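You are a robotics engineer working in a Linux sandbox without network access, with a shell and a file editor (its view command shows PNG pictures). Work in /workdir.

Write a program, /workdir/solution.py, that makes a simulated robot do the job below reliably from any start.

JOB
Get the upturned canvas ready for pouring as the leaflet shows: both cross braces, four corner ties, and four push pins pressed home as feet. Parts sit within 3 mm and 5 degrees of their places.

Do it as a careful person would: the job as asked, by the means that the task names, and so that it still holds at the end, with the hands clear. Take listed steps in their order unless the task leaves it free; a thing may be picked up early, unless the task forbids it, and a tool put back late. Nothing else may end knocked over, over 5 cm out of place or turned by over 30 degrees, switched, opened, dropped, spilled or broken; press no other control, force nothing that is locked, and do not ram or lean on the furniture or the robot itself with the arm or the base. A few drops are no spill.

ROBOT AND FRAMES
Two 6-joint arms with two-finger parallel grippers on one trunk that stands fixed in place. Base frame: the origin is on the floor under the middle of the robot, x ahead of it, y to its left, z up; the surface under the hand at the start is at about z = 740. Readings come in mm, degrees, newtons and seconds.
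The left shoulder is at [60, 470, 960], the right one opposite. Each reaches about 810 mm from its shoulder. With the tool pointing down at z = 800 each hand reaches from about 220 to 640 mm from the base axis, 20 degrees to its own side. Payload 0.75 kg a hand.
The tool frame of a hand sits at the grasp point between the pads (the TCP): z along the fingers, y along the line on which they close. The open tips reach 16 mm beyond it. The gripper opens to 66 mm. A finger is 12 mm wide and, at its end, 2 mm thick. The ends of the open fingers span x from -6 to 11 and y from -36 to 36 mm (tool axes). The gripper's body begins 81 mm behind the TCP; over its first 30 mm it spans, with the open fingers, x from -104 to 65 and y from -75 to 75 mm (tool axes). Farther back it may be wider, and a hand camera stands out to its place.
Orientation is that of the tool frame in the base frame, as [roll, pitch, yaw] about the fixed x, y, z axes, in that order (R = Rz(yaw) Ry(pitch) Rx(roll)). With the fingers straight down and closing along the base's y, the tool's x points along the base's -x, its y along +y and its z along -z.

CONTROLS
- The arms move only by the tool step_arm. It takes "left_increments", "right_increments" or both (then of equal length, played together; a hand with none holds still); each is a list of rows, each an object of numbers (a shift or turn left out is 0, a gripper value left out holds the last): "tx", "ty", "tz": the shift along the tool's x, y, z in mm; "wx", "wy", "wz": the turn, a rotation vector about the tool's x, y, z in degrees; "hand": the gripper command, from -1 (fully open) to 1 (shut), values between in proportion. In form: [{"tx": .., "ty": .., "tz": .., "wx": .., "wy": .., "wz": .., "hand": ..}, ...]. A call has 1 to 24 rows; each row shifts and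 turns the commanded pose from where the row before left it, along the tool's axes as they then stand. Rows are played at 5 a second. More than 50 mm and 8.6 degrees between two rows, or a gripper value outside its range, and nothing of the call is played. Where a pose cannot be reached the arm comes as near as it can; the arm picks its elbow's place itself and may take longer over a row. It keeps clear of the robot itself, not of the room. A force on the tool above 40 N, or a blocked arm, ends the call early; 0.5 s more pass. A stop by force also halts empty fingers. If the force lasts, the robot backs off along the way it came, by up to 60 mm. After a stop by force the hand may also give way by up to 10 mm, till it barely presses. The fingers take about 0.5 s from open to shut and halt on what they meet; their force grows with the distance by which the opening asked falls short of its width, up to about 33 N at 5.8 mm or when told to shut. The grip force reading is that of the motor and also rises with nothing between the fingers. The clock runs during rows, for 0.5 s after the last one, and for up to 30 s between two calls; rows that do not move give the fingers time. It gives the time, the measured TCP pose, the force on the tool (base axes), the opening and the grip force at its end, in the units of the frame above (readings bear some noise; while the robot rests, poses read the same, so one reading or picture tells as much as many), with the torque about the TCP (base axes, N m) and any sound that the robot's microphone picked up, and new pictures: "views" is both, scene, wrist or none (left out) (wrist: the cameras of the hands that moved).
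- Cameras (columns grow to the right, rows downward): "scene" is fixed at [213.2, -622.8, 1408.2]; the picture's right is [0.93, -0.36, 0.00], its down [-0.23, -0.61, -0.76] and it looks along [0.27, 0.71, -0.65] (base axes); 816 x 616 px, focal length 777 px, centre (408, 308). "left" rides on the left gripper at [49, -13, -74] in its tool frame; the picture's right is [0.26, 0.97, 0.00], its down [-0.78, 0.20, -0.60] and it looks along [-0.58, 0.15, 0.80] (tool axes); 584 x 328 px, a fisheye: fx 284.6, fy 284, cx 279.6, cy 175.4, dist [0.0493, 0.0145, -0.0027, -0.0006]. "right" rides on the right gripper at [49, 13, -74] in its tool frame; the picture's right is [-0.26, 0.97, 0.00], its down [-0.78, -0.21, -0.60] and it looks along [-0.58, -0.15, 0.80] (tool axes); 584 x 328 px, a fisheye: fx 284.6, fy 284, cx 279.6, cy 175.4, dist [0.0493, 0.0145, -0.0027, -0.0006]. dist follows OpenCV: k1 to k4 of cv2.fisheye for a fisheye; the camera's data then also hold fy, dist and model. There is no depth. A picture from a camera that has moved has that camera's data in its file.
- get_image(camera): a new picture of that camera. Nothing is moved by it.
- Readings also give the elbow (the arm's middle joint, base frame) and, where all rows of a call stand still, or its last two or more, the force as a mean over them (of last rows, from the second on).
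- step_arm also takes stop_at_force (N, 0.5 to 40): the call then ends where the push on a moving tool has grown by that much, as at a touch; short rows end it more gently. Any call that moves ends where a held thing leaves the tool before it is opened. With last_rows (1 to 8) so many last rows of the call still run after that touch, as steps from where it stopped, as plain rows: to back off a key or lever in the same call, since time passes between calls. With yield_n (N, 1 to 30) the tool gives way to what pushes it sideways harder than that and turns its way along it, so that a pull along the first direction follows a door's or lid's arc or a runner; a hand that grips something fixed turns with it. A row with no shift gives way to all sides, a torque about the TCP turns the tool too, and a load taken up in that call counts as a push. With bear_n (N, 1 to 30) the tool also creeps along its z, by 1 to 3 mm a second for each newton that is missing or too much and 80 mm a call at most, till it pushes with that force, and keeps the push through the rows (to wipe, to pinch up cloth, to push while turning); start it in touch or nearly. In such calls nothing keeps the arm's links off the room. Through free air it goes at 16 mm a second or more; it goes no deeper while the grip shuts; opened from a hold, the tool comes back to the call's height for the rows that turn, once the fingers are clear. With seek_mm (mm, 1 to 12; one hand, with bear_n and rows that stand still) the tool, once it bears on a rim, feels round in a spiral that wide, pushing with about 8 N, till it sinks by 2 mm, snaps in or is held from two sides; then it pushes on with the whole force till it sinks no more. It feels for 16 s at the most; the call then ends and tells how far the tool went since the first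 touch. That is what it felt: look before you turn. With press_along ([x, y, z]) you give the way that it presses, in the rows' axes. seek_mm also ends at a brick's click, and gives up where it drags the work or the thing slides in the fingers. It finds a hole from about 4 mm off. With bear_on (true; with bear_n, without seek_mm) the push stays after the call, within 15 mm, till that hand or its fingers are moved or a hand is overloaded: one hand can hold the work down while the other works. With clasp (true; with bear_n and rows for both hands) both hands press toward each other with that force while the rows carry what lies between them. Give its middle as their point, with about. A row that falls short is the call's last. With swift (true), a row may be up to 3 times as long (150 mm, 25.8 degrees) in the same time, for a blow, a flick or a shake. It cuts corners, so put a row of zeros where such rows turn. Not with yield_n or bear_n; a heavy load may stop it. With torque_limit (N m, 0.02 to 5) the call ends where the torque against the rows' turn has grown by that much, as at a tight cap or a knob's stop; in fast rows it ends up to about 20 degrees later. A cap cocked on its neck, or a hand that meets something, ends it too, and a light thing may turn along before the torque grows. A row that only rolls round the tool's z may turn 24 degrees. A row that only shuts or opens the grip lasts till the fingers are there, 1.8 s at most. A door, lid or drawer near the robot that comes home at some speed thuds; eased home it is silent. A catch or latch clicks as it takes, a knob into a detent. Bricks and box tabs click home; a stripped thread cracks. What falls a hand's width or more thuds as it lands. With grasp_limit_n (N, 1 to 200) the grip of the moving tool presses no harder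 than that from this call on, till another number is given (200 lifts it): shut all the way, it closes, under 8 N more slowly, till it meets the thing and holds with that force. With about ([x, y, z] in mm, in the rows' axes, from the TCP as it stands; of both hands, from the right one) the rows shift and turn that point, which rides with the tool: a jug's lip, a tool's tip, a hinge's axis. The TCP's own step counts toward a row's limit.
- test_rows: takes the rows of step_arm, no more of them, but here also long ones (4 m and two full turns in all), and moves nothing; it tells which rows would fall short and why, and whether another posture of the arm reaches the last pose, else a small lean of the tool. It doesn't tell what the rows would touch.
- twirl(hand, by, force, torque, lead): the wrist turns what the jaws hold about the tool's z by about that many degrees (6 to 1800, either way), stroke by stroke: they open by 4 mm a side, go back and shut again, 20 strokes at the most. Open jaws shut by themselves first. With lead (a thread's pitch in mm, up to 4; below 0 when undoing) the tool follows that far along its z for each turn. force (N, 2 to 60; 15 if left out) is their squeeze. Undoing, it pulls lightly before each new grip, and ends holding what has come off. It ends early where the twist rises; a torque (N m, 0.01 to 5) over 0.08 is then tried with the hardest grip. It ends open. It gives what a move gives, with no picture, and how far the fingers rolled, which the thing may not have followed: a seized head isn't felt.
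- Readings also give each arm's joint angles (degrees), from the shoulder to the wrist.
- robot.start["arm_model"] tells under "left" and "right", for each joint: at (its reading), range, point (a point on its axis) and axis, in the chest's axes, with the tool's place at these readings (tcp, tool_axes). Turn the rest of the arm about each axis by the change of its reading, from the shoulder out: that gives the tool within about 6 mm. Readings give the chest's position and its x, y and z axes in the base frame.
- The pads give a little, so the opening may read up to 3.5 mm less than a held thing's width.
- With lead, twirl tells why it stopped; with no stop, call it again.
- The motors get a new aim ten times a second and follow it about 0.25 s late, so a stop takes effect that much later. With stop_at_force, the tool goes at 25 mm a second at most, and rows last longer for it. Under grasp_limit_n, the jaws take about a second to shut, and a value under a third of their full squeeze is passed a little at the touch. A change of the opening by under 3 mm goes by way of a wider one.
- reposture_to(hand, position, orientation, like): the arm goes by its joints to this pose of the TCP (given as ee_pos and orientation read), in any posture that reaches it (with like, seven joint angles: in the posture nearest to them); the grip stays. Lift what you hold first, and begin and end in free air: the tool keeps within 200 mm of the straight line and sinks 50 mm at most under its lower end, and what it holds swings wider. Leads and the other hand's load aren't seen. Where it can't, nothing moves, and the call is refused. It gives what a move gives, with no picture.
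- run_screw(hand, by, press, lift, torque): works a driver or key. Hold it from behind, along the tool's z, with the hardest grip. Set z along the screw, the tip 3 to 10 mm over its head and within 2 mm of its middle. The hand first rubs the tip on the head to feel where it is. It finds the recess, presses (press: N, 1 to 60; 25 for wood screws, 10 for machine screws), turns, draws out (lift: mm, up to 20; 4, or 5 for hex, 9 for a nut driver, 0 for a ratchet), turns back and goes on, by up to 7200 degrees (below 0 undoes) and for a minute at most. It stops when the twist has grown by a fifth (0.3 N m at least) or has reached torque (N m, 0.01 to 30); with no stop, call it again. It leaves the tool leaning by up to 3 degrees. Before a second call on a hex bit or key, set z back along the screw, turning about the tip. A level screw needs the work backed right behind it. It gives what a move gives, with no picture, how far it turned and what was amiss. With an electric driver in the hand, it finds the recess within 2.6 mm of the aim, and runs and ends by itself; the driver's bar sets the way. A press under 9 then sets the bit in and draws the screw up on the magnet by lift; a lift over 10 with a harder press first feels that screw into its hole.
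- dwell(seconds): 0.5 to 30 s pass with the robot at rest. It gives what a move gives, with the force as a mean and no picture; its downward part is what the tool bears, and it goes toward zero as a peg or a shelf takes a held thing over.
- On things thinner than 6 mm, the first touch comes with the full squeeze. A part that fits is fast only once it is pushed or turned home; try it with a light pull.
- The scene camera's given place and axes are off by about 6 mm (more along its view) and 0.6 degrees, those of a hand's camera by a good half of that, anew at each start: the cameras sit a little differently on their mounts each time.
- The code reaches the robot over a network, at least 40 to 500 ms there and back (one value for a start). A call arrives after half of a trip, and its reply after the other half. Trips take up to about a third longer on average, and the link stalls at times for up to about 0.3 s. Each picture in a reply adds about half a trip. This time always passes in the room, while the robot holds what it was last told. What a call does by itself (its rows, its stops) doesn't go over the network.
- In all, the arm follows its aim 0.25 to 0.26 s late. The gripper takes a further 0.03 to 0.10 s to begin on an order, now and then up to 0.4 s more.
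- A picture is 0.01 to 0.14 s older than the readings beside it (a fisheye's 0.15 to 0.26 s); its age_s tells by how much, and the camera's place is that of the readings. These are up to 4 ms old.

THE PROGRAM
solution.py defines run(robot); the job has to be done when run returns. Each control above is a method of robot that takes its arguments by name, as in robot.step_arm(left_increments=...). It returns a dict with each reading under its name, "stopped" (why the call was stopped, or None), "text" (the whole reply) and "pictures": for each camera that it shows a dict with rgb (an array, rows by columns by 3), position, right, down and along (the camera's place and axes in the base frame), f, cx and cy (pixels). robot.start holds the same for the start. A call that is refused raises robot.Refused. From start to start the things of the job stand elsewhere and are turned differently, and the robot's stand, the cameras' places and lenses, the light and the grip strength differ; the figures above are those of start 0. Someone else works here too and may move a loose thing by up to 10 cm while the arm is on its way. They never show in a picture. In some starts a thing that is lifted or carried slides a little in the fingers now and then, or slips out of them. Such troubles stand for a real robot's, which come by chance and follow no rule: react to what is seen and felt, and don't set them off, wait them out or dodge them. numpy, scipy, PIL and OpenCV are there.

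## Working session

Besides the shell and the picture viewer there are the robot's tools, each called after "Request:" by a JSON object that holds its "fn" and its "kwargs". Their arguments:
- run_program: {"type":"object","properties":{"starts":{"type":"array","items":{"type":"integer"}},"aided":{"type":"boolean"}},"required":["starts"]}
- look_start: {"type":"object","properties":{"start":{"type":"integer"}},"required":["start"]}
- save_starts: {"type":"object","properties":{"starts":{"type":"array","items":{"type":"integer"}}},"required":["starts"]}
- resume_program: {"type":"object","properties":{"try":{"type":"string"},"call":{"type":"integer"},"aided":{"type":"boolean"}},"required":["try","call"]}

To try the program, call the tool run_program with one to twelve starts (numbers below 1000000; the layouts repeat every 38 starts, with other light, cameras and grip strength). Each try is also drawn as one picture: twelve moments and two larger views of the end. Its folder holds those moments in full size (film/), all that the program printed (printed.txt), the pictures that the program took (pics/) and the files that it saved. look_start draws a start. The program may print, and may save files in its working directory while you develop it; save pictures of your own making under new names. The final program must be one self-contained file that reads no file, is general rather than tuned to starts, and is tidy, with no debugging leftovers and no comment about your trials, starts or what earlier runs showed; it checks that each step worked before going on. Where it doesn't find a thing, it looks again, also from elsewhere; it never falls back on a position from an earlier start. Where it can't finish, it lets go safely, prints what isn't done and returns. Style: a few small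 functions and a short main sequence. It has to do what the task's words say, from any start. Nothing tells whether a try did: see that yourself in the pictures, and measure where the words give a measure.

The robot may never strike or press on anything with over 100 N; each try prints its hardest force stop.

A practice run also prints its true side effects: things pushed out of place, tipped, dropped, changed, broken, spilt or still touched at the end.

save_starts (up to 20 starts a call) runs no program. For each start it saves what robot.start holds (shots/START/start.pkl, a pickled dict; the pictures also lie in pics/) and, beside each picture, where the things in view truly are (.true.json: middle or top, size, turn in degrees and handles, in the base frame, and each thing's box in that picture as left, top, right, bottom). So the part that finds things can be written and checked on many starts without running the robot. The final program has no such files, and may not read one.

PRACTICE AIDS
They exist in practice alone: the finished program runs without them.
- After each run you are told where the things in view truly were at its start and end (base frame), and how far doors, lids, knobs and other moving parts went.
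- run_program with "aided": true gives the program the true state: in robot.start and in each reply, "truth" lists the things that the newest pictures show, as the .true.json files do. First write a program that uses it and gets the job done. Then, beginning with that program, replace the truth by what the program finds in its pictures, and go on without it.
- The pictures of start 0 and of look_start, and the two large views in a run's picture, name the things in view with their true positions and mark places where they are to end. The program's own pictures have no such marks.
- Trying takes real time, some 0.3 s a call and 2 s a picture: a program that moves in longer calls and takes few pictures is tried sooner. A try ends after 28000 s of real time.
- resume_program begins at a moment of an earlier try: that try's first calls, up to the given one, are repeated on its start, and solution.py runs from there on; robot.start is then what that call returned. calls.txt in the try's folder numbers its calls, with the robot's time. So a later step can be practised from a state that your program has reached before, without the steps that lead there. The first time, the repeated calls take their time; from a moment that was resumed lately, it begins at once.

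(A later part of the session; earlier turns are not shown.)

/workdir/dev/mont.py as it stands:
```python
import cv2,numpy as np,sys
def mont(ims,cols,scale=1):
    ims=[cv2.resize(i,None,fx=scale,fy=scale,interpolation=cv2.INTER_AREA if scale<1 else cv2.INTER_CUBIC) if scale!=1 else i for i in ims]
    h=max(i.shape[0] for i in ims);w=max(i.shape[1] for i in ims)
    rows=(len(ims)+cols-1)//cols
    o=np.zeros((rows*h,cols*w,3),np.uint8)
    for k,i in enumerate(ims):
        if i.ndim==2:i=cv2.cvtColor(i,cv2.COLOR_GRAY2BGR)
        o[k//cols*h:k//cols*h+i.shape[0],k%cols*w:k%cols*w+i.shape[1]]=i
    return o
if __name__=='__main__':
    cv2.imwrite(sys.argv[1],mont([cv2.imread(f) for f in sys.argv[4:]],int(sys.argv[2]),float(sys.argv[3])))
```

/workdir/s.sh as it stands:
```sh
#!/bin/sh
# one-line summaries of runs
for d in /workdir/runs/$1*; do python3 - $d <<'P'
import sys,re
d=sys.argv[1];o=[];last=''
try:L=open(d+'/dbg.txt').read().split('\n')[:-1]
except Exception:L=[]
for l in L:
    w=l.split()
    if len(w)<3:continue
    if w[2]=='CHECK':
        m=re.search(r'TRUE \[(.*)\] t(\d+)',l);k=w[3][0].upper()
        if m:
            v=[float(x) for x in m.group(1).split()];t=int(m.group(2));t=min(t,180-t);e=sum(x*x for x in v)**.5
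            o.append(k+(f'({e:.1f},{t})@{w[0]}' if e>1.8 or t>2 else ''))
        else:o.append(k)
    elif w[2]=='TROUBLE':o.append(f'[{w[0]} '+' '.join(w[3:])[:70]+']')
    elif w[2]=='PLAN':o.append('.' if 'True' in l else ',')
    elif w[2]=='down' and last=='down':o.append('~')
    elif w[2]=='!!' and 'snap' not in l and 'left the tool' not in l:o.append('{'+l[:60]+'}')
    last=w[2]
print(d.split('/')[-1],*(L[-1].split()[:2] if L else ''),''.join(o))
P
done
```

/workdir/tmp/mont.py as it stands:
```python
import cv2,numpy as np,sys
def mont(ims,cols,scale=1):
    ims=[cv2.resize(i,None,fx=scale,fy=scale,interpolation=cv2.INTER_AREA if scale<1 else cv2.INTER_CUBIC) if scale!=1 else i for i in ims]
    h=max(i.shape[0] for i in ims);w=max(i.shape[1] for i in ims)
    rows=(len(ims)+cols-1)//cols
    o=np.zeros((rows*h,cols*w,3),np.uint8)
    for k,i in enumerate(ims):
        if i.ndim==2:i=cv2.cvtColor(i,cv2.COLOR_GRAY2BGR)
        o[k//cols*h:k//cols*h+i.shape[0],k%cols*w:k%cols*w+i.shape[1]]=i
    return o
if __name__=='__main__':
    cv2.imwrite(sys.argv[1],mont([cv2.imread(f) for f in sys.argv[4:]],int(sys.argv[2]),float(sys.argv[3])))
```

```bash
cd /workdir && ./s.sh 053 2>&1 | tail -40 && ls
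```

```text
053_start149 913 1682s .L..U,.T.T.T.T,,.[379 the pin sits badly in the fingers]....[477 the pin sits badly in the fingers]..P,,.P,.[656 stopped in row 2 (left hand): the held thing left the tool; the comman],,.[739 the pin sits badly in the fingers].,.P,,.P
053_start150 608 1181s ..L.U,.T.[225 the tie is no longer where it was seen].T.T.T..P,.P,,.P..P
053_start151 713 1295s ,,.L.U,.T.[278 the tie is no longer where it was seen].T.T.T..P,,.P,,.P..P
053_start152 678 1185s .L.U,.T.T.T.T,,.[378 the pin sits badly in the fingers],.P,,.P,,.P,,.P
053_start153 660 1191s .L.U,.T.T.T..T..P,,.P,,.P,.P
053_start154 598 928s .L.U,.T.T.T.T..P,,.P,,.P,,.P
053_start155 898 1588s ..L.U,.T.T.T.[339 the canvas is no longer where it was seen].T...[427 the fingers did not get round the pin].....[532 the fingers did not get round the pin]..PP,,.P,,.P,,.P
053_start156 635 1068s .L..U,.T.T.T.T..P,,.P,,.P..PP
053_start157 657 1247s ...L..[117 the fingers missed the upper brace].U,.T.T.T.T,,.P,,.P,,.P,,.P
053_start158 855 1692s .L..[120 the fingers missed the upper brace]...U,.T.T.T.T,,.[454 the pin sits badly in the fingers]...,.,,.P,,.P,,.P,,.P
053_start159 648 1215s .L.U,.T.[215 the tie is no longer where it was seen].T..T.T..P,,.P,,.P,,.P
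053_start160 731 1128s [38 the canvas was not seen well enough].L......U,.T.T.T.T..P,,.P,,.P,,,.P
__pycache__
build.sh
c.sh
d.sh
dev
final.sh
old
pics
runs
s.sh
shots
solution.py
src
start0
tmp
```

```bash
cd /workdir && ./final.sh && python3 dev/unused.py solution.py; grep -nE "dbg|note\(|DBG|truth|open\(|pickle" solution.py; wc solution.py; cat final.sh; ls runs/053_start149 runs/053_start149/film
```

```text
 1759 10897 82612 solution.py
python3.13: No module named pyflakes
 1759 10897 82612 solution.py
#!/bin/sh
# tidy build without the development log
cd /workdir && python3 - <<'P'
import glob,re
t=''.join(open(f).read() for f in sorted(glob.glob('src/[a-y]_*.py')))
L=[l for l in t.split('\n') if '# DBG' not in l and not re.match(r'\s*(dbg|note)\(',l)]
open('solution.py','w').write('\n'.join(L).rstrip()+'\n')
P
python3 -m py_compile solution.py && wc solution.py && (python3 -m pyflakes solution.py 2>&1 | head); grep -n "dbg\|note(\|LOG\|truth" solution.py
runs/053_start149:
calls.txt
ck_0_0.pkl
ck_0_59.pkl
ck_10_905.pkl
ck_1_103.pkl
ck_1_107.pkl
ck_1_99.pkl
ck_2_145.pkl
ck_2_150.pkl
ck_2_169.pkl
ck_3_204.pkl
ck_3_209.pkl
ck_4_245.pkl
ck_4_250.pkl
ck_5_280.pkl
ck_5_285.pkl
ck_6_317.pkl
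ck_6_321.pkl
ck_6_327.pkl
ck_6_350.pkl
ck_6_379.pkl
ck_6_406.pkl
ck_6_411.pkl
ck_6_435.pkl
ck_6_440.pkl
ck_6_477.pkl
ck_6_504.pkl
ck_6_508.pkl
ck_7_546.pkl
ck_7_552.pkl
ck_7_557.pkl
ck_7_586.pkl
ck_8_627.pkl
ck_8_631.pkl
ck_8_636.pkl
ck_8_656.pkl
ck_8_683.pkl
ck_8_687.pkl
ck_8_714.pkl
ck_8_739.pkl
ck_8_766.pkl
ck_8_771.pkl
ck_8_793.pkl
ck_9_836.pkl
ck_9_841.pkl
ck_9_846.pkl
ck_9_869.pkl
dbg.txt
film
film.png
log.pkl
pics
printed.txt
solution.py

runs/053_start149/film:
00_0s.png
01_48s.png
02_104s.png
03_174s.png
04_273s.png
05_379s.png
06_585s.png
07_812s.png
08_1003s.png
09_1171s.png
10_1448s.png
11_1686s.png
```

```bash
cd /workdir && sed -n 1,520p solution.py
```

```text
"""Get an upturned canvas ready for pouring: two cross braces, four corner ties, four push pins.

Lengths are in mm and angles in degrees. A pose is a 4x4 matrix, in the base frame unless said otherwise.
"""
import contextlib
import copy
import functools
import itertools
from dataclasses import dataclass

import cv2
import numpy as np
from scipy.optimize import least_squares
from scipy.spatial.transform import Rotation

# ---------------------------------------------------------------- poses

UP = np.array([0., 0., 1.])
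DOWN = np.diag([-1., 1., -1.])  # tool axes with the fingers straight down


def rot(axis, degrees):
    c, s = np.cos(np.radians(degrees)), np.sin(np.radians(degrees))
    if axis == 'x':
        return np.array([[1, 0, 0], [0, c, -s], [0, s, c]])
    if axis == 'y':
        return np.array([[c, 0, s], [0, 1, 0], [-s, 0, c]])
    return np.array([[c, -s, 0], [s, c, 0], [0, 0, 1]])


def frame(axes=np.eye(3), at=(0, 0, 0)):
    pose = np.eye(4)
    pose[:3, :3], pose[:3, 3] = axes, at
    return pose


def shift(x=0., y=0., z=0.):
    return frame(at=(x, y, z))


def flat(x, y, z, yaw):
    return frame(rot('z', yaw), (x, y, z))


def yaw_of(pose):
    return np.degrees(np.arctan2(pose[1, 0], pose[0, 0]))


def inv(pose):
    return frame(pose[:3, :3].T, -pose[:3, :3].T @ pose[:3, 3])


def apply(pose, points):
    return np.asarray(points, float) @ pose[:3, :3].T + pose[:3, 3]


def twist(six):
    """The pose with this shift and rotation vector."""
    return frame(cv2.Rodrigues(np.radians(np.asarray(six[3:], float)))[0], six[:3])


def untwist(pose):
    return np.r_[pose[:3, 3], Rotation.from_matrix(pose[:3, :3]).as_rotvec(degrees=True)]


def norm(vectors):
    return np.linalg.norm(vectors, axis=-1)


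def unit(vectors):
    return vectors / (norm(vectors)[..., None] + 1e-12)


def angle(a, b):
    return np.degrees(np.arccos(np.clip(unit(a) @ unit(b), -1, 1)))


# ---------------------------------------------------------------- arm kinematics

SIDES = {'left': 1, 'right': -1}
UPPER_ARM, FOREARM, WRIST_TO_TCP, ELBOW_OFFSET = 305.94, 300., 199.7, 11.31


def shoulder(side):
    return np.array([60., 470. * side, 960.])


def forward(side, q):
    base = rot('z', q[0])
    forearm = base @ rot('y', q[1] + q[2] - 90)
    wrist = shoulder(side) + base @ rot('y', q[1] + ELBOW_OFFSET)[:, 2] * UPPER_ARM + forearm[:, 0] * FOREARM
    axes = forearm @ rot('x', q[3]) @ rot('y', q[4] + 90) @ rot('z', q[5])
    return frame(axes, wrist + axes[:, 2] * WRIST_TO_TCP)


def inverse(side, pose):
    """Joint angles for a pose; one that is out of reach gives a straight elbow."""
    reach = pose[:3, 3] - WRIST_TO_TCP * pose[:3, 2] - shoulder(side)
    length = np.clip(norm(reach), 50, UPPER_ARM + FOREARM - .1)
    rise = np.degrees(np.arccos((UPPER_ARM ** 2 + length ** 2 - FOREARM ** 2) / (2 * UPPER_ARM * length)))
    bend = np.degrees(np.arccos((length ** 2 - UPPER_ARM ** 2 - FOREARM ** 2) / (2 * UPPER_ARM * FOREARM)))
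    q = [np.degrees(np.arctan2(reach[1], reach[0])), angle(reach, UP) - rise - ELBOW_OFFSET, bend + ELBOW_OFFSET]
    m = (rot('z', q[0]) @ rot('y', q[1] + q[2] - 90)).T @ pose[:3, :3] @ rot('y', -90)
    wrist = np.arctan2(m[1, 0], -m[2, 0]), np.arccos(np.clip(m[0, 0], -1, 1)), np.arctan2(m[0, 1], m[0, 2])
    return np.array([*q, *np.degrees(wrist)])


# ---------------------------------------------------------------- pictures

PAD_X, TIP_Z = 2.5, 16.  # middle of a finger's end in the tool frame
# Sections through a finger: z, half width, distance of the inner and the outer face from the tip's pad.
FINGER = np.array([[16, 4.5, 0, 2], [-36, 24.5, 2.6, 24], [-45, 28, 3, 27], [-54, 24, 3.5, 27], [-70, 22, 8, 27]])


def finger_corners(opening):
    """Corners of the sections of both fingers in the tool frame."""
    return np.array([[[[PAD_X + sx * half, sy * (opening / 2 + y), z] for sx in (-1, 1) for y in (inner, outer)]
                      for z, half, inner, outer in FINGER] for sy in (-1, 1)])


def camera_pose(picture):
    u, _, v = np.linalg.svd(np.array([picture['right'], picture['down'], picture['along']]).T)
    return frame(u @ v, picture['position'])


def white_balance(rgb):
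    """Channel gains that make the greyish parts of a picture grey."""
    pixels, gains = rgb[::3, ::3].reshape(-1, 3), np.ones(3)
    pixels = pixels[(pixels.min(1) > 50) & (pixels.max(1) < 240)]
    for evenness in (.65, .8, .88):
        grey = (pixels * gains)[(pixels * gains).min(1) > evenness * (pixels * gains).max(1)]
        if len(grey) > 50:
            gains /= np.median(grey / grey.mean(1, keepdims=True), 0)
    return gains


def sample(image, uv):
    uv = np.atleast_2d(uv).astype('f4')
    values = cv2.remap(image, uv if uv.ndim == 3 else uv[None], None, cv2.INTER_LINEAR)
    return values if uv.ndim == 3 else values[0]


class View:
    """A picture of a hand camera, with the camera's pose and a mask of the pixels that nothing known hides."""

    def __init__(self, picture, camera, gains):
        self.camera = camera
        self.focal, self.centre = np.array([picture['f'], picture['fy']]), np.array([picture['cx'], picture['cy']])
        self.lens = np.r_[np.asarray(picture['dist'])[::-1], 1]
        r, g, b = cv2.split(cv2.GaussianBlur((picture['rgb'] * gains).astype('f4'), (0, 0), .7))
        self.colour = np.dstack([r + g + b + 30, r - g, g - b])
        self.light = self.colour[..., 0]
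        self.red, self.yellow = (r - g) / self.light, (g - b) / self.light
        self.clear = np.ones(r.shape, 'f4')

    def project(self, points):
        p = apply(inv(self.camera), points)
        r = norm(p[..., :2]) + 1e-9
        t = np.arctan2(r, p[..., 2])
        return p[..., :2] * (t * np.polyval(self.lens, np.minimum(t * t, 2.2)) / r)[..., None] * self.focal + self.centre

    def sees(self, points):
        return sample(self.clear, self.project(points)) > .99

    def plan(self, image, pose, half, step):
        """The image as it lies on the x-y plane of a pose."""
        return sample((image * self.clear).astype('f4'), self.project(apply(pose, lattice(half, step))))

    def without(self, solids, margin=3, where=True):
        """This view with convex solids, each given by its corners, masked out."""
        hidden = np.zeros(self.clear.shape, 'u1')
        for corners in solids:
            if apply(inv(self.camera), corners)[:, 2].max() < 0:
                continue
            a, b = np.triu_indices(len(corners), 1)
            outline = self.project(np.linspace(corners[a], corners[b], 5).reshape(-1, 3))
            cv2.fillConvexPoly(hidden, cv2.convexHull(outline.round().astype('i4')), 1)
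        view = copy.copy(self)
        view.clear = self.clear * (1 - cv2.dilate(hidden, disc(margin)) * where)
        return view

    def past_fingers(self, tool, opening, margin=6):
        grey = ((np.hypot(self.red, self.yellow) < .045 + 6 / self.light) & (self.light < 400)).astype('u1')
        grey = cv2.morphologyEx(cv2.morphologyEx(grey, cv2.MORPH_CLOSE, disc(1)), cv2.MORPH_OPEN, disc(1))
        fingers = apply(tool, finger_corners(opening))
        return self.without([finger[i:i + 2].reshape(-1, 3) for finger in fingers for i in range(len(FINGER) - 1)],
                            margin, cv2.dilate(grey, disc(2)))


def lattice(half, step):
    """Points of the x-y plane round the origin, by row (y) and column (x)."""
    x, y = np.meshgrid(*[np.arange(-h, h + .01, step) for h in half])
    return np.dstack([x, y, 0 * x])


def disc(radius):
    return cv2.getStructuringElement(cv2.MORPH_ELLIPSE, (2 * int(radius) + 1,) * 2)


# ---------------------------------------------------------------- fitting edges to a picture
# A row of edges holds a point, the edge's direction, the way across it, and how light, red and yellow change that way.

ANY, DARKER, LESS_RED, PALER, YELLOWER = (0, 0, 0), (-1, 0, 0), (0, -6, 0), (0, -5, -5), (0, -3, 3)


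def line_edges(a, b, across, change, step=3):
    a, b = np.array(a, float), np.array(b, float)
    n = max(1, round(norm(b - a) / step))
    return [[*(a + (b - a) * (i + .5) / n), *unit(b - a), *across, *change] for i in range(n)]


def arc_edges(centre, radius, angles, change):
    x, y, z = centre
    return [[x + radius * c, y + radius * s, z, -s, c, 0, c, s, 0, *change]
            for c, s in zip(np.cos(np.radians(angles)), np.sin(np.radians(angles)))]


def turned_edges(edges, angles):
    edges = np.array(edges)
    return np.vstack([np.hstack([(edges[:, :9].reshape(-1, 3) @ rot('z', a).T).reshape(-1, 9), edges[:, 9:]])
                      for a in angles])


def find_edges(view, pose, edges, reach):
    """Search across each edge. Gives the pixels found, the normals, the distances (nan: none) and which are in view."""
    points = edges[:, :3]
    uv, ahead, beside = (view.project(apply(pose, points + .1 * d)) for d in (0, edges[:, 3:6], edges[:, 6:9]))
    along = unit(ahead - uv)
    normal = along[:, ::-1] * [1, -1]
    normal *= np.sign(((beside - uv) * normal).sum(1))[:, None]
    steps = np.arange(-reach - 1.5, reach + 1.6, .5)
    track = uv[:, None] + normal[:, None] * steps[:, None]
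    colour = sum(sample(view.colour, track + k * along[:, None]) for k in (-1.5, 0, 1.5))
    clear = sample(view.clear, track) > .99
    change = (colour[:, 4:] - colour[:, :-4]) / (colour[..., 0].max(1)[:, None, None] + 1)
    score = np.where(edges[:, 9:].any(1)[:, None], (change * edges[:, None, 9:]).sum(2), norm(change * [1, 4, 4]))
    score *= clear[:, 4:] & clear[:, :-4]
    steps = steps[2:-2]
    peaks = (score[:, 1:-1] >= np.maximum(score[:, :-2], score[:, 2:])) & (np.minimum(score[:, :-2], score[:, 2:]) > 0)
    best = np.argmax((score * np.exp(-.5 * (steps / reach) ** 2))[:, 1:-1] * peaks, 1) + 1
    before, peak, after = (score[np.arange(len(best)), best + k] for k in (-1, 0, 1))
    offset = steps[best] + .25 * (before - after) / np.minimum(before - 2 * peak + after, -1e-6)
    seen = clear[:, len(steps) // 2 + 2]
    offset[~(seen & (peak > .07) & peaks.any(1))] = np.nan
    return uv + normal * offset[:, None], normal, offset, seen


@dataclass
class Fit:
    pose: np.ndarray
    information: np.ndarray
    matched: int
    seen: int

    @property
    def share(self):
        return self.matched / max(self.seen, 20)


def fit_edges(views, edges_at, guess, spread, reaches=(8, 5, 3, 2, 2)):
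    """The pose near a guess, which is off by about spread along and about its own axes, that fits the pictures."""
    pose, prior = guess, np.diag(1 / np.square(spread))
    for reach in reaches:
        searches = [(view, edges[:, :3], *find_edges(view, pose, edges, reach))
                    for view in views for edges in [edges_at(view, pose)]]
        for width in np.maximum(.5, reach / np.array([3, 4.5, 6])):
            misses = np.hstack([((view.project([apply(pose @ nudge, points) for nudge in NUDGES]) - found) * normal).sum(2)
                                for view, points, found, normal, _, _ in searches])
            misses = misses[:, np.isfinite(misses[0])]
            slopes = (misses[1:] - misses[0]) * 1e3
            weighted = slopes / (width + misses[0] ** 2 / width) ** 2
            information = weighted @ slopes.T
            pull = weighted @ misses[0] + prior @ untwist(inv(guess) @ pose)
            pose = pose @ twist(-np.linalg.solve(information + prior, pull))
    offsets, seen = np.hstack([find_edges(view, pose, edges_at(view, pose), 2)[2:] for view in views])
    return Fit(pose, information, int((abs(offsets) < 1.2).sum()), int(seen.sum()))


NUDGES = [twist(d) for d in np.vstack([np.zeros(6), np.eye(6) * 1e-3])]

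# ---------------------------------------------------------------- the canvas

TABLE, BOARD, FRAME_TOP = 740., 746., 764.  # heights
CANVAS_HALF, WOOD_OUTER, WOOD_INNER, NOTCH_END, NOTCH_HALF = 110.3, 101., 73.9, 89.85, 10.2
HOLE, PEG = 92., 40.  # pilot holes lie at (HOLE, HOLE) and pegs at (HOLE, PEG), mirrored all round
QUARTERS = (0, 90, 180, 270)
CANVAS_MARKS = turned_edges(line_edges((WOOD_OUTER, -99, 0), (WOOD_OUTER, 99, 0), (1, 0, 0), PALER, 2)
                            + arc_edges((HOLE, HOLE, 0), 4.6, range(0, 360, 24), (1, -3, 0)), QUARTERS)
CANVAS_RIMS = turned_edges(line_edges((CANVAS_HALF, -106, 0), (CANVAS_HALF, 106, 0), (1, 0, 0), DARKER, 5)
                           + line_edges((NOTCH_END, -8, 0), (NOTCH_END, 8, 0), (-1, 0, 0), ANY)
                           + [edge for s in (-1, 1) for edge in
                              line_edges((WOOD_INNER, 13 * s, 0), (WOOD_INNER, 71 * s, 0), (-1, 0, 0), ANY)
                              + line_edges((76, NOTCH_HALF * s, 0), (88, NOTCH_HALF * s, 0), (0, -s, 0), ANY)], QUARTERS)


def facing(view, pose, rims):
    """How squarely the wall under each rim faces the camera; below zero it is hidden."""
    return (unit(apply(inv(pose), view.camera[:3, 3]) - rims[:, :3]) * rims[:, 6:9]).sum(1)


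def canvas_edges(view, pose):
    """The marks on the frame, and those rims that can't be taken for the foot of their wall."""
    wall = facing(view, pose, CANVAS_RIMS)
    return np.vstack([CANVAS_MARKS, CANVAS_RIMS[(wall < .01) | (wall > .35) & ~CANVAS_RIMS[:, 9:].any(1)]])


def fit_canvas(view, guess, spread, reaches=(8, 5, 3, 2, 2)):
    return fit_edges([view], canvas_edges, guess, spread, reaches)


def spot_canvas(view, near, span, yaws):
    """A rough pose: where the ring of pale wood lies, within span of a pose."""
    out = abs(lattice((120, 120), 4)).max(2)
    ring = ((out > WOOD_INNER) & (out < WOOD_OUTER)).astype('f4')
    wood = np.exp(-((view.red - .06) / .05) ** 2 - ((view.yellow - .11) / .05) ** 2) - .2
    found = []
    for yaw in yaws:
        plane = near @ frame(rot('z', yaw))
        match = cv2.matchTemplate(view.plan(wood, plane, [120 + span] * 2, 4), ring - ring.mean(), cv2.TM_CCORR)
        _, score, _, (col, row) = cv2.minMaxLoc(match)
        found.append((score, plane @ shift(4 * col - span, 4 * row - span)))
    return max(found, key=lambda item: item[0])[1]


# ---------------------------------------------------------------- braces and ties

BAR_WIDTH, TIE_HOLE = 20., (HOLE - PEG) / np.sqrt(2)
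HALF_SIZE = {'lower brace': (89.5, 10, 5), 'upper brace': (89.5, 10, 5), 'tie': (48.8, 10, 4.5), 'pin': (9, 9, 15)}


def bar_outline(kind):
    """The rim of a bar's top face, and the marks on that face."""
    x, y, z = np.subtract(HALF_SIZE[kind], (0, .3 * (kind != 'tie'), 0))
    r = 9 if kind == 'tie' else .5
    gap = NOTCH_HALF + 1 if kind == 'lower brace' else 0
    rim = line_edges((x, r - y, z), (x, y - r, z), (1, 0, 0), LESS_RED, 1)
    for s in (-1, 1):
        rim += line_edges((gap, s * y, z), (x - r, s * y, z), (0, s, 0), LESS_RED, 2)
        if kind == 'tie':
            rim += arc_edges((x - r, s * (y - r), z), r, s * np.arange(7, 90, 12), LESS_RED)
    marks = {'tie': arc_edges((TIE_HOLE, 0, z), 3.2, range(0, 360, 15), (1, 0, 0)),
             'lower brace': line_edges((NOTCH_HALF, -8, z), (NOTCH_HALF, 8, z), (1, 0, 0), ANY, 2), 'upper brace': rim[:1]}
    return turned_edges(rim, (0, 180)), turned_edges(marks[kind], (0, 180))


OUTLINES = {kind: bar_outline(kind) for kind in ('lower brace', 'upper brace', 'tie')}


def bar_edges(kind, view, pose):
    """A bar's marks and its outline in the picture: the rim, or the foot where the side is in view."""
    outline, marks = OUTLINES[kind][0].copy(), OUTLINES[kind][1]
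    outline[facing(view, pose, outline) > 0, 2] *= -1
    return np.vstack([outline, marks])


def fit_bar(kind, views, guess, spread, reaches):
    return fit_edges(views, functools.partial(bar_edges, kind), guess, spread, reaches)


# ---------------------------------------------------------------- push pins
# A pin's frame lies in the middle of its red body, with z from the needle to the head.

PIN_PROFILE = np.array([[-14.61, 0], [-14.6, 8.5], [-14.3, 8.82], [-11.7, 8.82], [-7.25, 6.12], [7.3, 6.12],
                        [10.95, 8.38], [13.4, 8.38], [14.6, 7.75], [14.61, 0]])  # z, radius
NEEDLE_TIP, PIN_HEAD = -23.5 * UP, 14.5 * UP
PIN_RADIUS, PIN_LENGTH = 8.5, 29.


def pin_edges(change, view, pose):
    """A pin's outline in the picture: the lines where its faces turn away, and the arcs of its rims between them."""
    eye, (z, r) = apply(inv(pose), view.camera[:3, 3]), PIN_PROFILE.T
    facing_eye, slopes, edges = np.degrees(np.arctan2(eye[1], eye[0])), np.diff(r) / np.diff(z), []
    away = np.degrees(np.arccos(np.clip((r[1:] + slopes * (eye[2] - z[1:])) / norm(eye[:2]), -1, 1)))
    for k, side in itertools.product(range(1, len(z) - 1), (-1, 1)):
        if slopes[k - 1] > slopes[k]:
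            angles = [facing_eye + side * a for a in range(4, 180, 8) if (a < away[k - 1]) != (a < away[k])]
            edges += arc_edges((0, 0, z[k]), r[k], angles, change)
        if 0 < away[k] < 180:
            out = rot('z', facing_eye + side * away[k])[:, 0]
            edges += line_edges(r[k] * out + z[k] * UP, r[k + 1] * out + z[k + 1] * UP, out, change, 1.3)
    edges, levels = np.array(edges), np.linspace(z[1], z[-2], 30)[:, None, None]
    crossings = eye + (edges[:, :3] - eye) * (levels - eye[2]) / (edges[:, 2:3] - eye[2] + 1e-9)
    return edges[(norm(crossings[..., :2]) > np.interp(crossings[..., 2], z, r) - .15).all(0)]


def fit_pin(views, guess, spread, reaches):
    """Find a pin's outline by its colour, then place it finely by its contrast."""
    rough = fit_edges(views, functools.partial(pin_edges, YELLOWER), guess, spread, reaches)
    fine = fit_edges(views, functools.partial(pin_edges, ANY), rough.pose, np.multiply(spread, .6), (2, 2))
    return fine if rough.share > .3 else rough


def pin_pose(centre, azimuth, tilt):
    return frame(rot('z', azimuth) @ rot('y', tilt), centre)


def unrolled(pose):
    """The same pin, with its y axis level."""
    return pin_pose(pose[:3, 3], np.degrees(np.arctan2(pose[1, 2], pose[0, 2])), angle(pose[:3, 2], UP))


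def needle_sign(view, pose):
    """How much a thin ridge stands out where the needle would be."""
    across = unit(np.cross(pose[:3, 2], pose[:3, 3] - view.camera[:3, 3]))
    axis = apply(pose, np.outer(np.arange(-21, -15, .5), UP))
    uv = view.project(axis[:, None] + np.arange(-4, 4.1, .25)[:, None] * across)
    usable = (sample(view.clear, uv) > .99).all(1)
    if angle(pose[:3, 2], view.camera[:3, 3] - axis[-1]) < 90:
        usable &= (sample(view.red, uv) < .2).all(1)
    if usable.sum() < 4:
        return 0
    strip = np.log(sample(view.light, uv)[usable])
    left, middle, right = strip[:, :-14], strip[:, 7:-7], strip[:, 14:]
    ridge = middle - np.clip(middle, np.minimum(left, right), np.maximum(left, right))
    return np.median(abs(ridge), 0).max()


# ---------------------------------------------------------------- one arm

# Expected size of an arm's errors: joint offsets, their sine and cosine parts, pose of its base, pose of its camera.
ERROR_SPREAD = np.array([1.2, 1.5, 1.5, 4, 4, 4] + [.4] * 12 + [15] * 3 + [.4] * 3 + [3] * 3 + [.35] * 3)
DEAD_BAND = np.array([.35, .8, .35, .15, .12, .4])  # how far a joint's command leads it before it moves
STIFFNESS = np.array([1.7, 4.4, 4.5, 1., 1.2, .18])  # N m per degree
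WIDE, FINGERTIP = 66., (PAD_X, 0, TIP_Z)
LIGHT_SQUEEZE, FULL_SQUEEZE = 6, 200  # N


class Trouble(Exception):
    """A step did not go as planned."""


class Slip(Trouble):
    """The fingers have closed further on what they held."""


class Arm:
    def __init__(self, robot, name):
        self.robot, self.name, self.side = robot, name, SIDES[name]
        self.errors = np.zeros(len(ERROR_SPREAD))
        self.grip, self.parked, self.snapped = -1., False, False
        self.balances = [white_balance(robot.start['pictures'][name]['rgb'])]
        self.read(robot.start)
        self.aim = self.q
        self.mount = inv(self.reading) @ camera_pose(robot.start['pictures'][name])

    def read(self, reply):
        axes = Rotation.from_euler('xyz', reply[self.name + '_orientation'], degrees=True).as_matrix()
        self.reading = frame(axes, reply[self.name + '_ee_pos'])
        self.q = inverse(self.side, self.reading)
        self.snapped |= 'snap' in reply['text']
        self.opening, self.force = reply[self.name + '_width'], np.array(reply[self.name + '_contact_force'])

    def true(self, reading, errors=None):
        """Where the tool is at this reading."""
        e = self.errors if errors is None else errors
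        q = inverse(self.side, reading)
        bent = q + e[:6] + e[6:12] * np.sin(np.radians(q)) + e[12:18] * np.cos(np.radians(q))
        return twist(e[18:24]) @ forward(self.side, bent) @ inv(forward(self.side, q)) @ reading

    def joints(self, pose):
        """The joint readings at which the tool is truly at this pose."""
        e = self.errors
        q = bent = inverse(self.side, inv(twist(e[18:24])) @ pose)
        for _ in range(3):
            q = bent - e[:6] - e[6:12] * np.sin(np.radians(q)) - e[12:18] * np.cos(np.radians(q))
        return np.r_[q[:5], (q[5] + 180) % 360 - 180]

    def camera(self, reading, errors):
        return self.true(reading, errors) @ self.mount @ twist(errors[24:])

    @property
    def pose(self):
        return self.true(self.reading)

    @property
    def loaded(self):
        return self.grip == 1 and self.opening > 7

    def rows(self, waypoints, step, rest):
        poses, q = [forward(self.side, self.aim)], self.aim
        for goal in waypoints:
            for n in itertools.count(1):
                leg = [forward(self.side, at) for at in np.linspace(q, goal, n + 1)]
                moves = np.array([untwist(inv(a) @ b) for a, b in zip(leg, leg[1:])])
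                if norm(moves[:, :3]).max() <= step and norm(moves[:, 3:]).max() <= 8:
                    break
            poses, q = poses + leg[1:], goal
        poses += poses[-1:] * rest
        return [dict(zip(('tx', 'ty', 'tz', 'wx', 'wy', 'wz'), untwist(inv(a) @ b).round(4).tolist()), hand=self.grip)
                for a, b in zip(poses, poses[1:])]

    def play(self, waypoints, step=25, rest=0, touching=False, **options):
        """Aim the joints through these angles, in rows of at most step mm."""
        rows = self.rows(waypoints, step, rest)
        for first in range(0, len(rows), 24):
            try:
                reply = self.robot.step_arm(**{self.name + '_increments': rows[first:first + 24]}, **options)
            except self.robot.Refused as refusal:
                raise Trouble(str(refusal))
            self.read(reply)
            if reply['stopped']:
                self.aim = self.q
                raise (Slip if 'left the tool' in reply['stopped'] else Trouble)(reply['stopped'])
        self.aim = waypoints[-1] if len(waypoints) else self.aim
        if not touching:
            self.aim = self.q + np.clip(self.aim - self.q, -DEAD_BAND, DEAD_BAND)

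    def follow(self, waypoints, step=25, **options):
        """Go through these joint angles, with every joint's aim leading by its dead band."""
        moves = np.diff([self.q, *waypoints], axis=0)
        leads = .85 * DEAD_BAND * np.tanh(6 * moves / (norm(moves)[:, None] + 1))
        ahead = [q - .8 * move + lead if k == 0 else q + lead
                 for q, move, lead in zip(waypoints, moves, leads) if norm(move) > .05 for k in (0, 1)]
        self.play(ahead, step, **options)

    def move(self, pose, step=15, **options):
        self.follow([self.joints(pose)], step, **options)

    def jacobian(self, point):
        """How a point of the tool moves (x, y, z) and how the tool yaws, per degree of each joint."""
```

```bash
cd /workdir && python3 dev/unused.py solution.py; python3 - <<'P'
from PIL import Image
import glob
ims=[Image.open(sorted(glob.glob(f'runs/053_start{s}/film/*'))[-1]).convert('RGB') for s in (149,150,155,160)]
print([i.size for i in ims])
w,h=ims[0].size
M=Image.new('RGB',(2*w,2*h))
for k,i in enumerate(ims): M.paste(i,((k%2)*w,(k//2)*h))
M.thumbnail((1600,1600)); M.save('tmp/a.jpg',quality=88)
P
```

```text
unused global run
130 0
[(640, 400), (640, 400), (640, 400), (640, 400)]
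```

View /workdir/tmp/a.jpg

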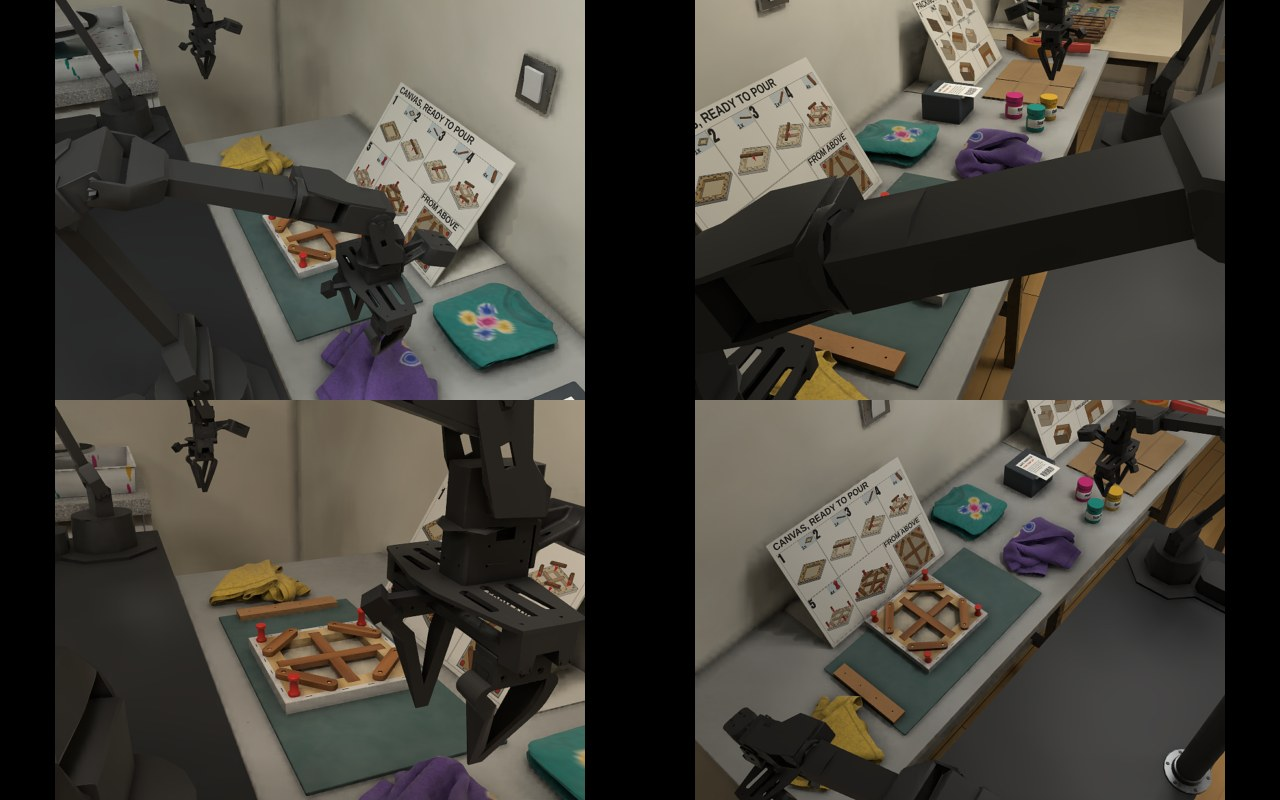

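```bash
cd /workdir && cat dev/fp.py; for s in 149 150 155; do tail -12 runs/053_start$s/calls.txt | cut -c1-140; ls runs/053_start$s/pics | tail -6; cat runs/053_start$s/printed.txt | tail -3; done
```

```text
"""fp.py RUN calls cols scale: pictures of a final build by call number"""
import sys,glob,json,cv2,numpy as np
from mont import mont
d='/workdir/runs/'+sys.argv[1]
calls=[int(l.split()[0]) for l in open(d+'/calls.txt') if 'get_image' in l]
fs=sorted([f for f in glob.glob(d+'/pics/*.png') if '/000_' not in f],key=lambda f:int(f.split('/')[-1].split('_')[0]))
m=dict(zip(calls,fs));print(len(calls),len(fs));ims=[]
for c in map(int,sys.argv[2].split(',')):
    im=cv2.imread(m[c]);cv2.putText(im,str(c),(5,20),0,.7,(0,255,255),2);ims.append(im);j=json.load(open(m[c][:-3]+'json'));print(c,m[c][-14:],j['position'],j['along'])
cv2.imwrite('/workdir/tmp/a.jpg',mont(ims,int(sys.argv[3]),float(sys.argv[4])))
903 1661.5 s step_arm
904 1663.0 s step_arm
905 1665.3 s step_arm
906 1671.1 s step_arm
907 1671.3 s get_image
908 1677.0 s step_arm
909 1678.0 s step_arm
910 1678.3 s get_image
911 1679.8 s step_arm
912 1681.1 s step_arm
913 1682.5 s step_arm
914 1686.0 s step_arm
950_right.json
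950_right.png
968_right.json
968_right.png
971_right.json
971_right.png
Both braces, four ties and four pins are in place.
598 1155.4 s step_arm
599 1157.6 s step_arm
600 1165.1 s step_arm
601 1167.3 s step_arm
602 1170.8 s step_arm
603 1171.0 s get_image
604 1176.7 s step_arm
605 1176.9 s get_image
606 1178.8 s step_arm
607 1180.1 s step_arm
608 1181.4 s step_arm
609 1185.4 s step_arm
637_left.json
637_left.png
656_right.json
656_right.png
658_right.json
658_right.png
Both braces, four ties and four pins are in place.
888 1569.7 s step_arm
889 1570.8 s step_arm
890 1571.6 s step_arm
891 1572.5 s step_arm
892 1573.8 s step_arm
893 1576.0 s step_arm
894 1581.8 s step_arm
895 1581.9 s get_image
896 1587.5 s step_arm
897 1588.3 s step_arm
898 1588.3 s get_image
899 1592.5 s step_arm
936_right.json
936_right.png
955_right.json
955_right.png
958_right.json
958_right.png
Both braces, four ties and four pins are in place.
```

```bash
cd /workdir && python3 - <<'P'
from PIL import Image
fs=['runs/053_start149/pics/968_right.png','runs/053_start149/pics/971_right.png','runs/053_start150/pics/656_right.png','runs/053_start150/pics/658_right.png','runs/053_start155/pics/955_right.png','runs/053_start155/pics/958_right.png']
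ims=[Image.open(f).convert('RGB').resize((759,426)) for f in fs]
w,h=ims[0].size
M=Image.new('RGB',(2*w,3*h))
for k,i in enumerate(ims): M.paste(i,((k%2)*w,(k//2)*h))
M.save('tmp/a.jpg',quality=88)
P
```

```text
(no output)
```

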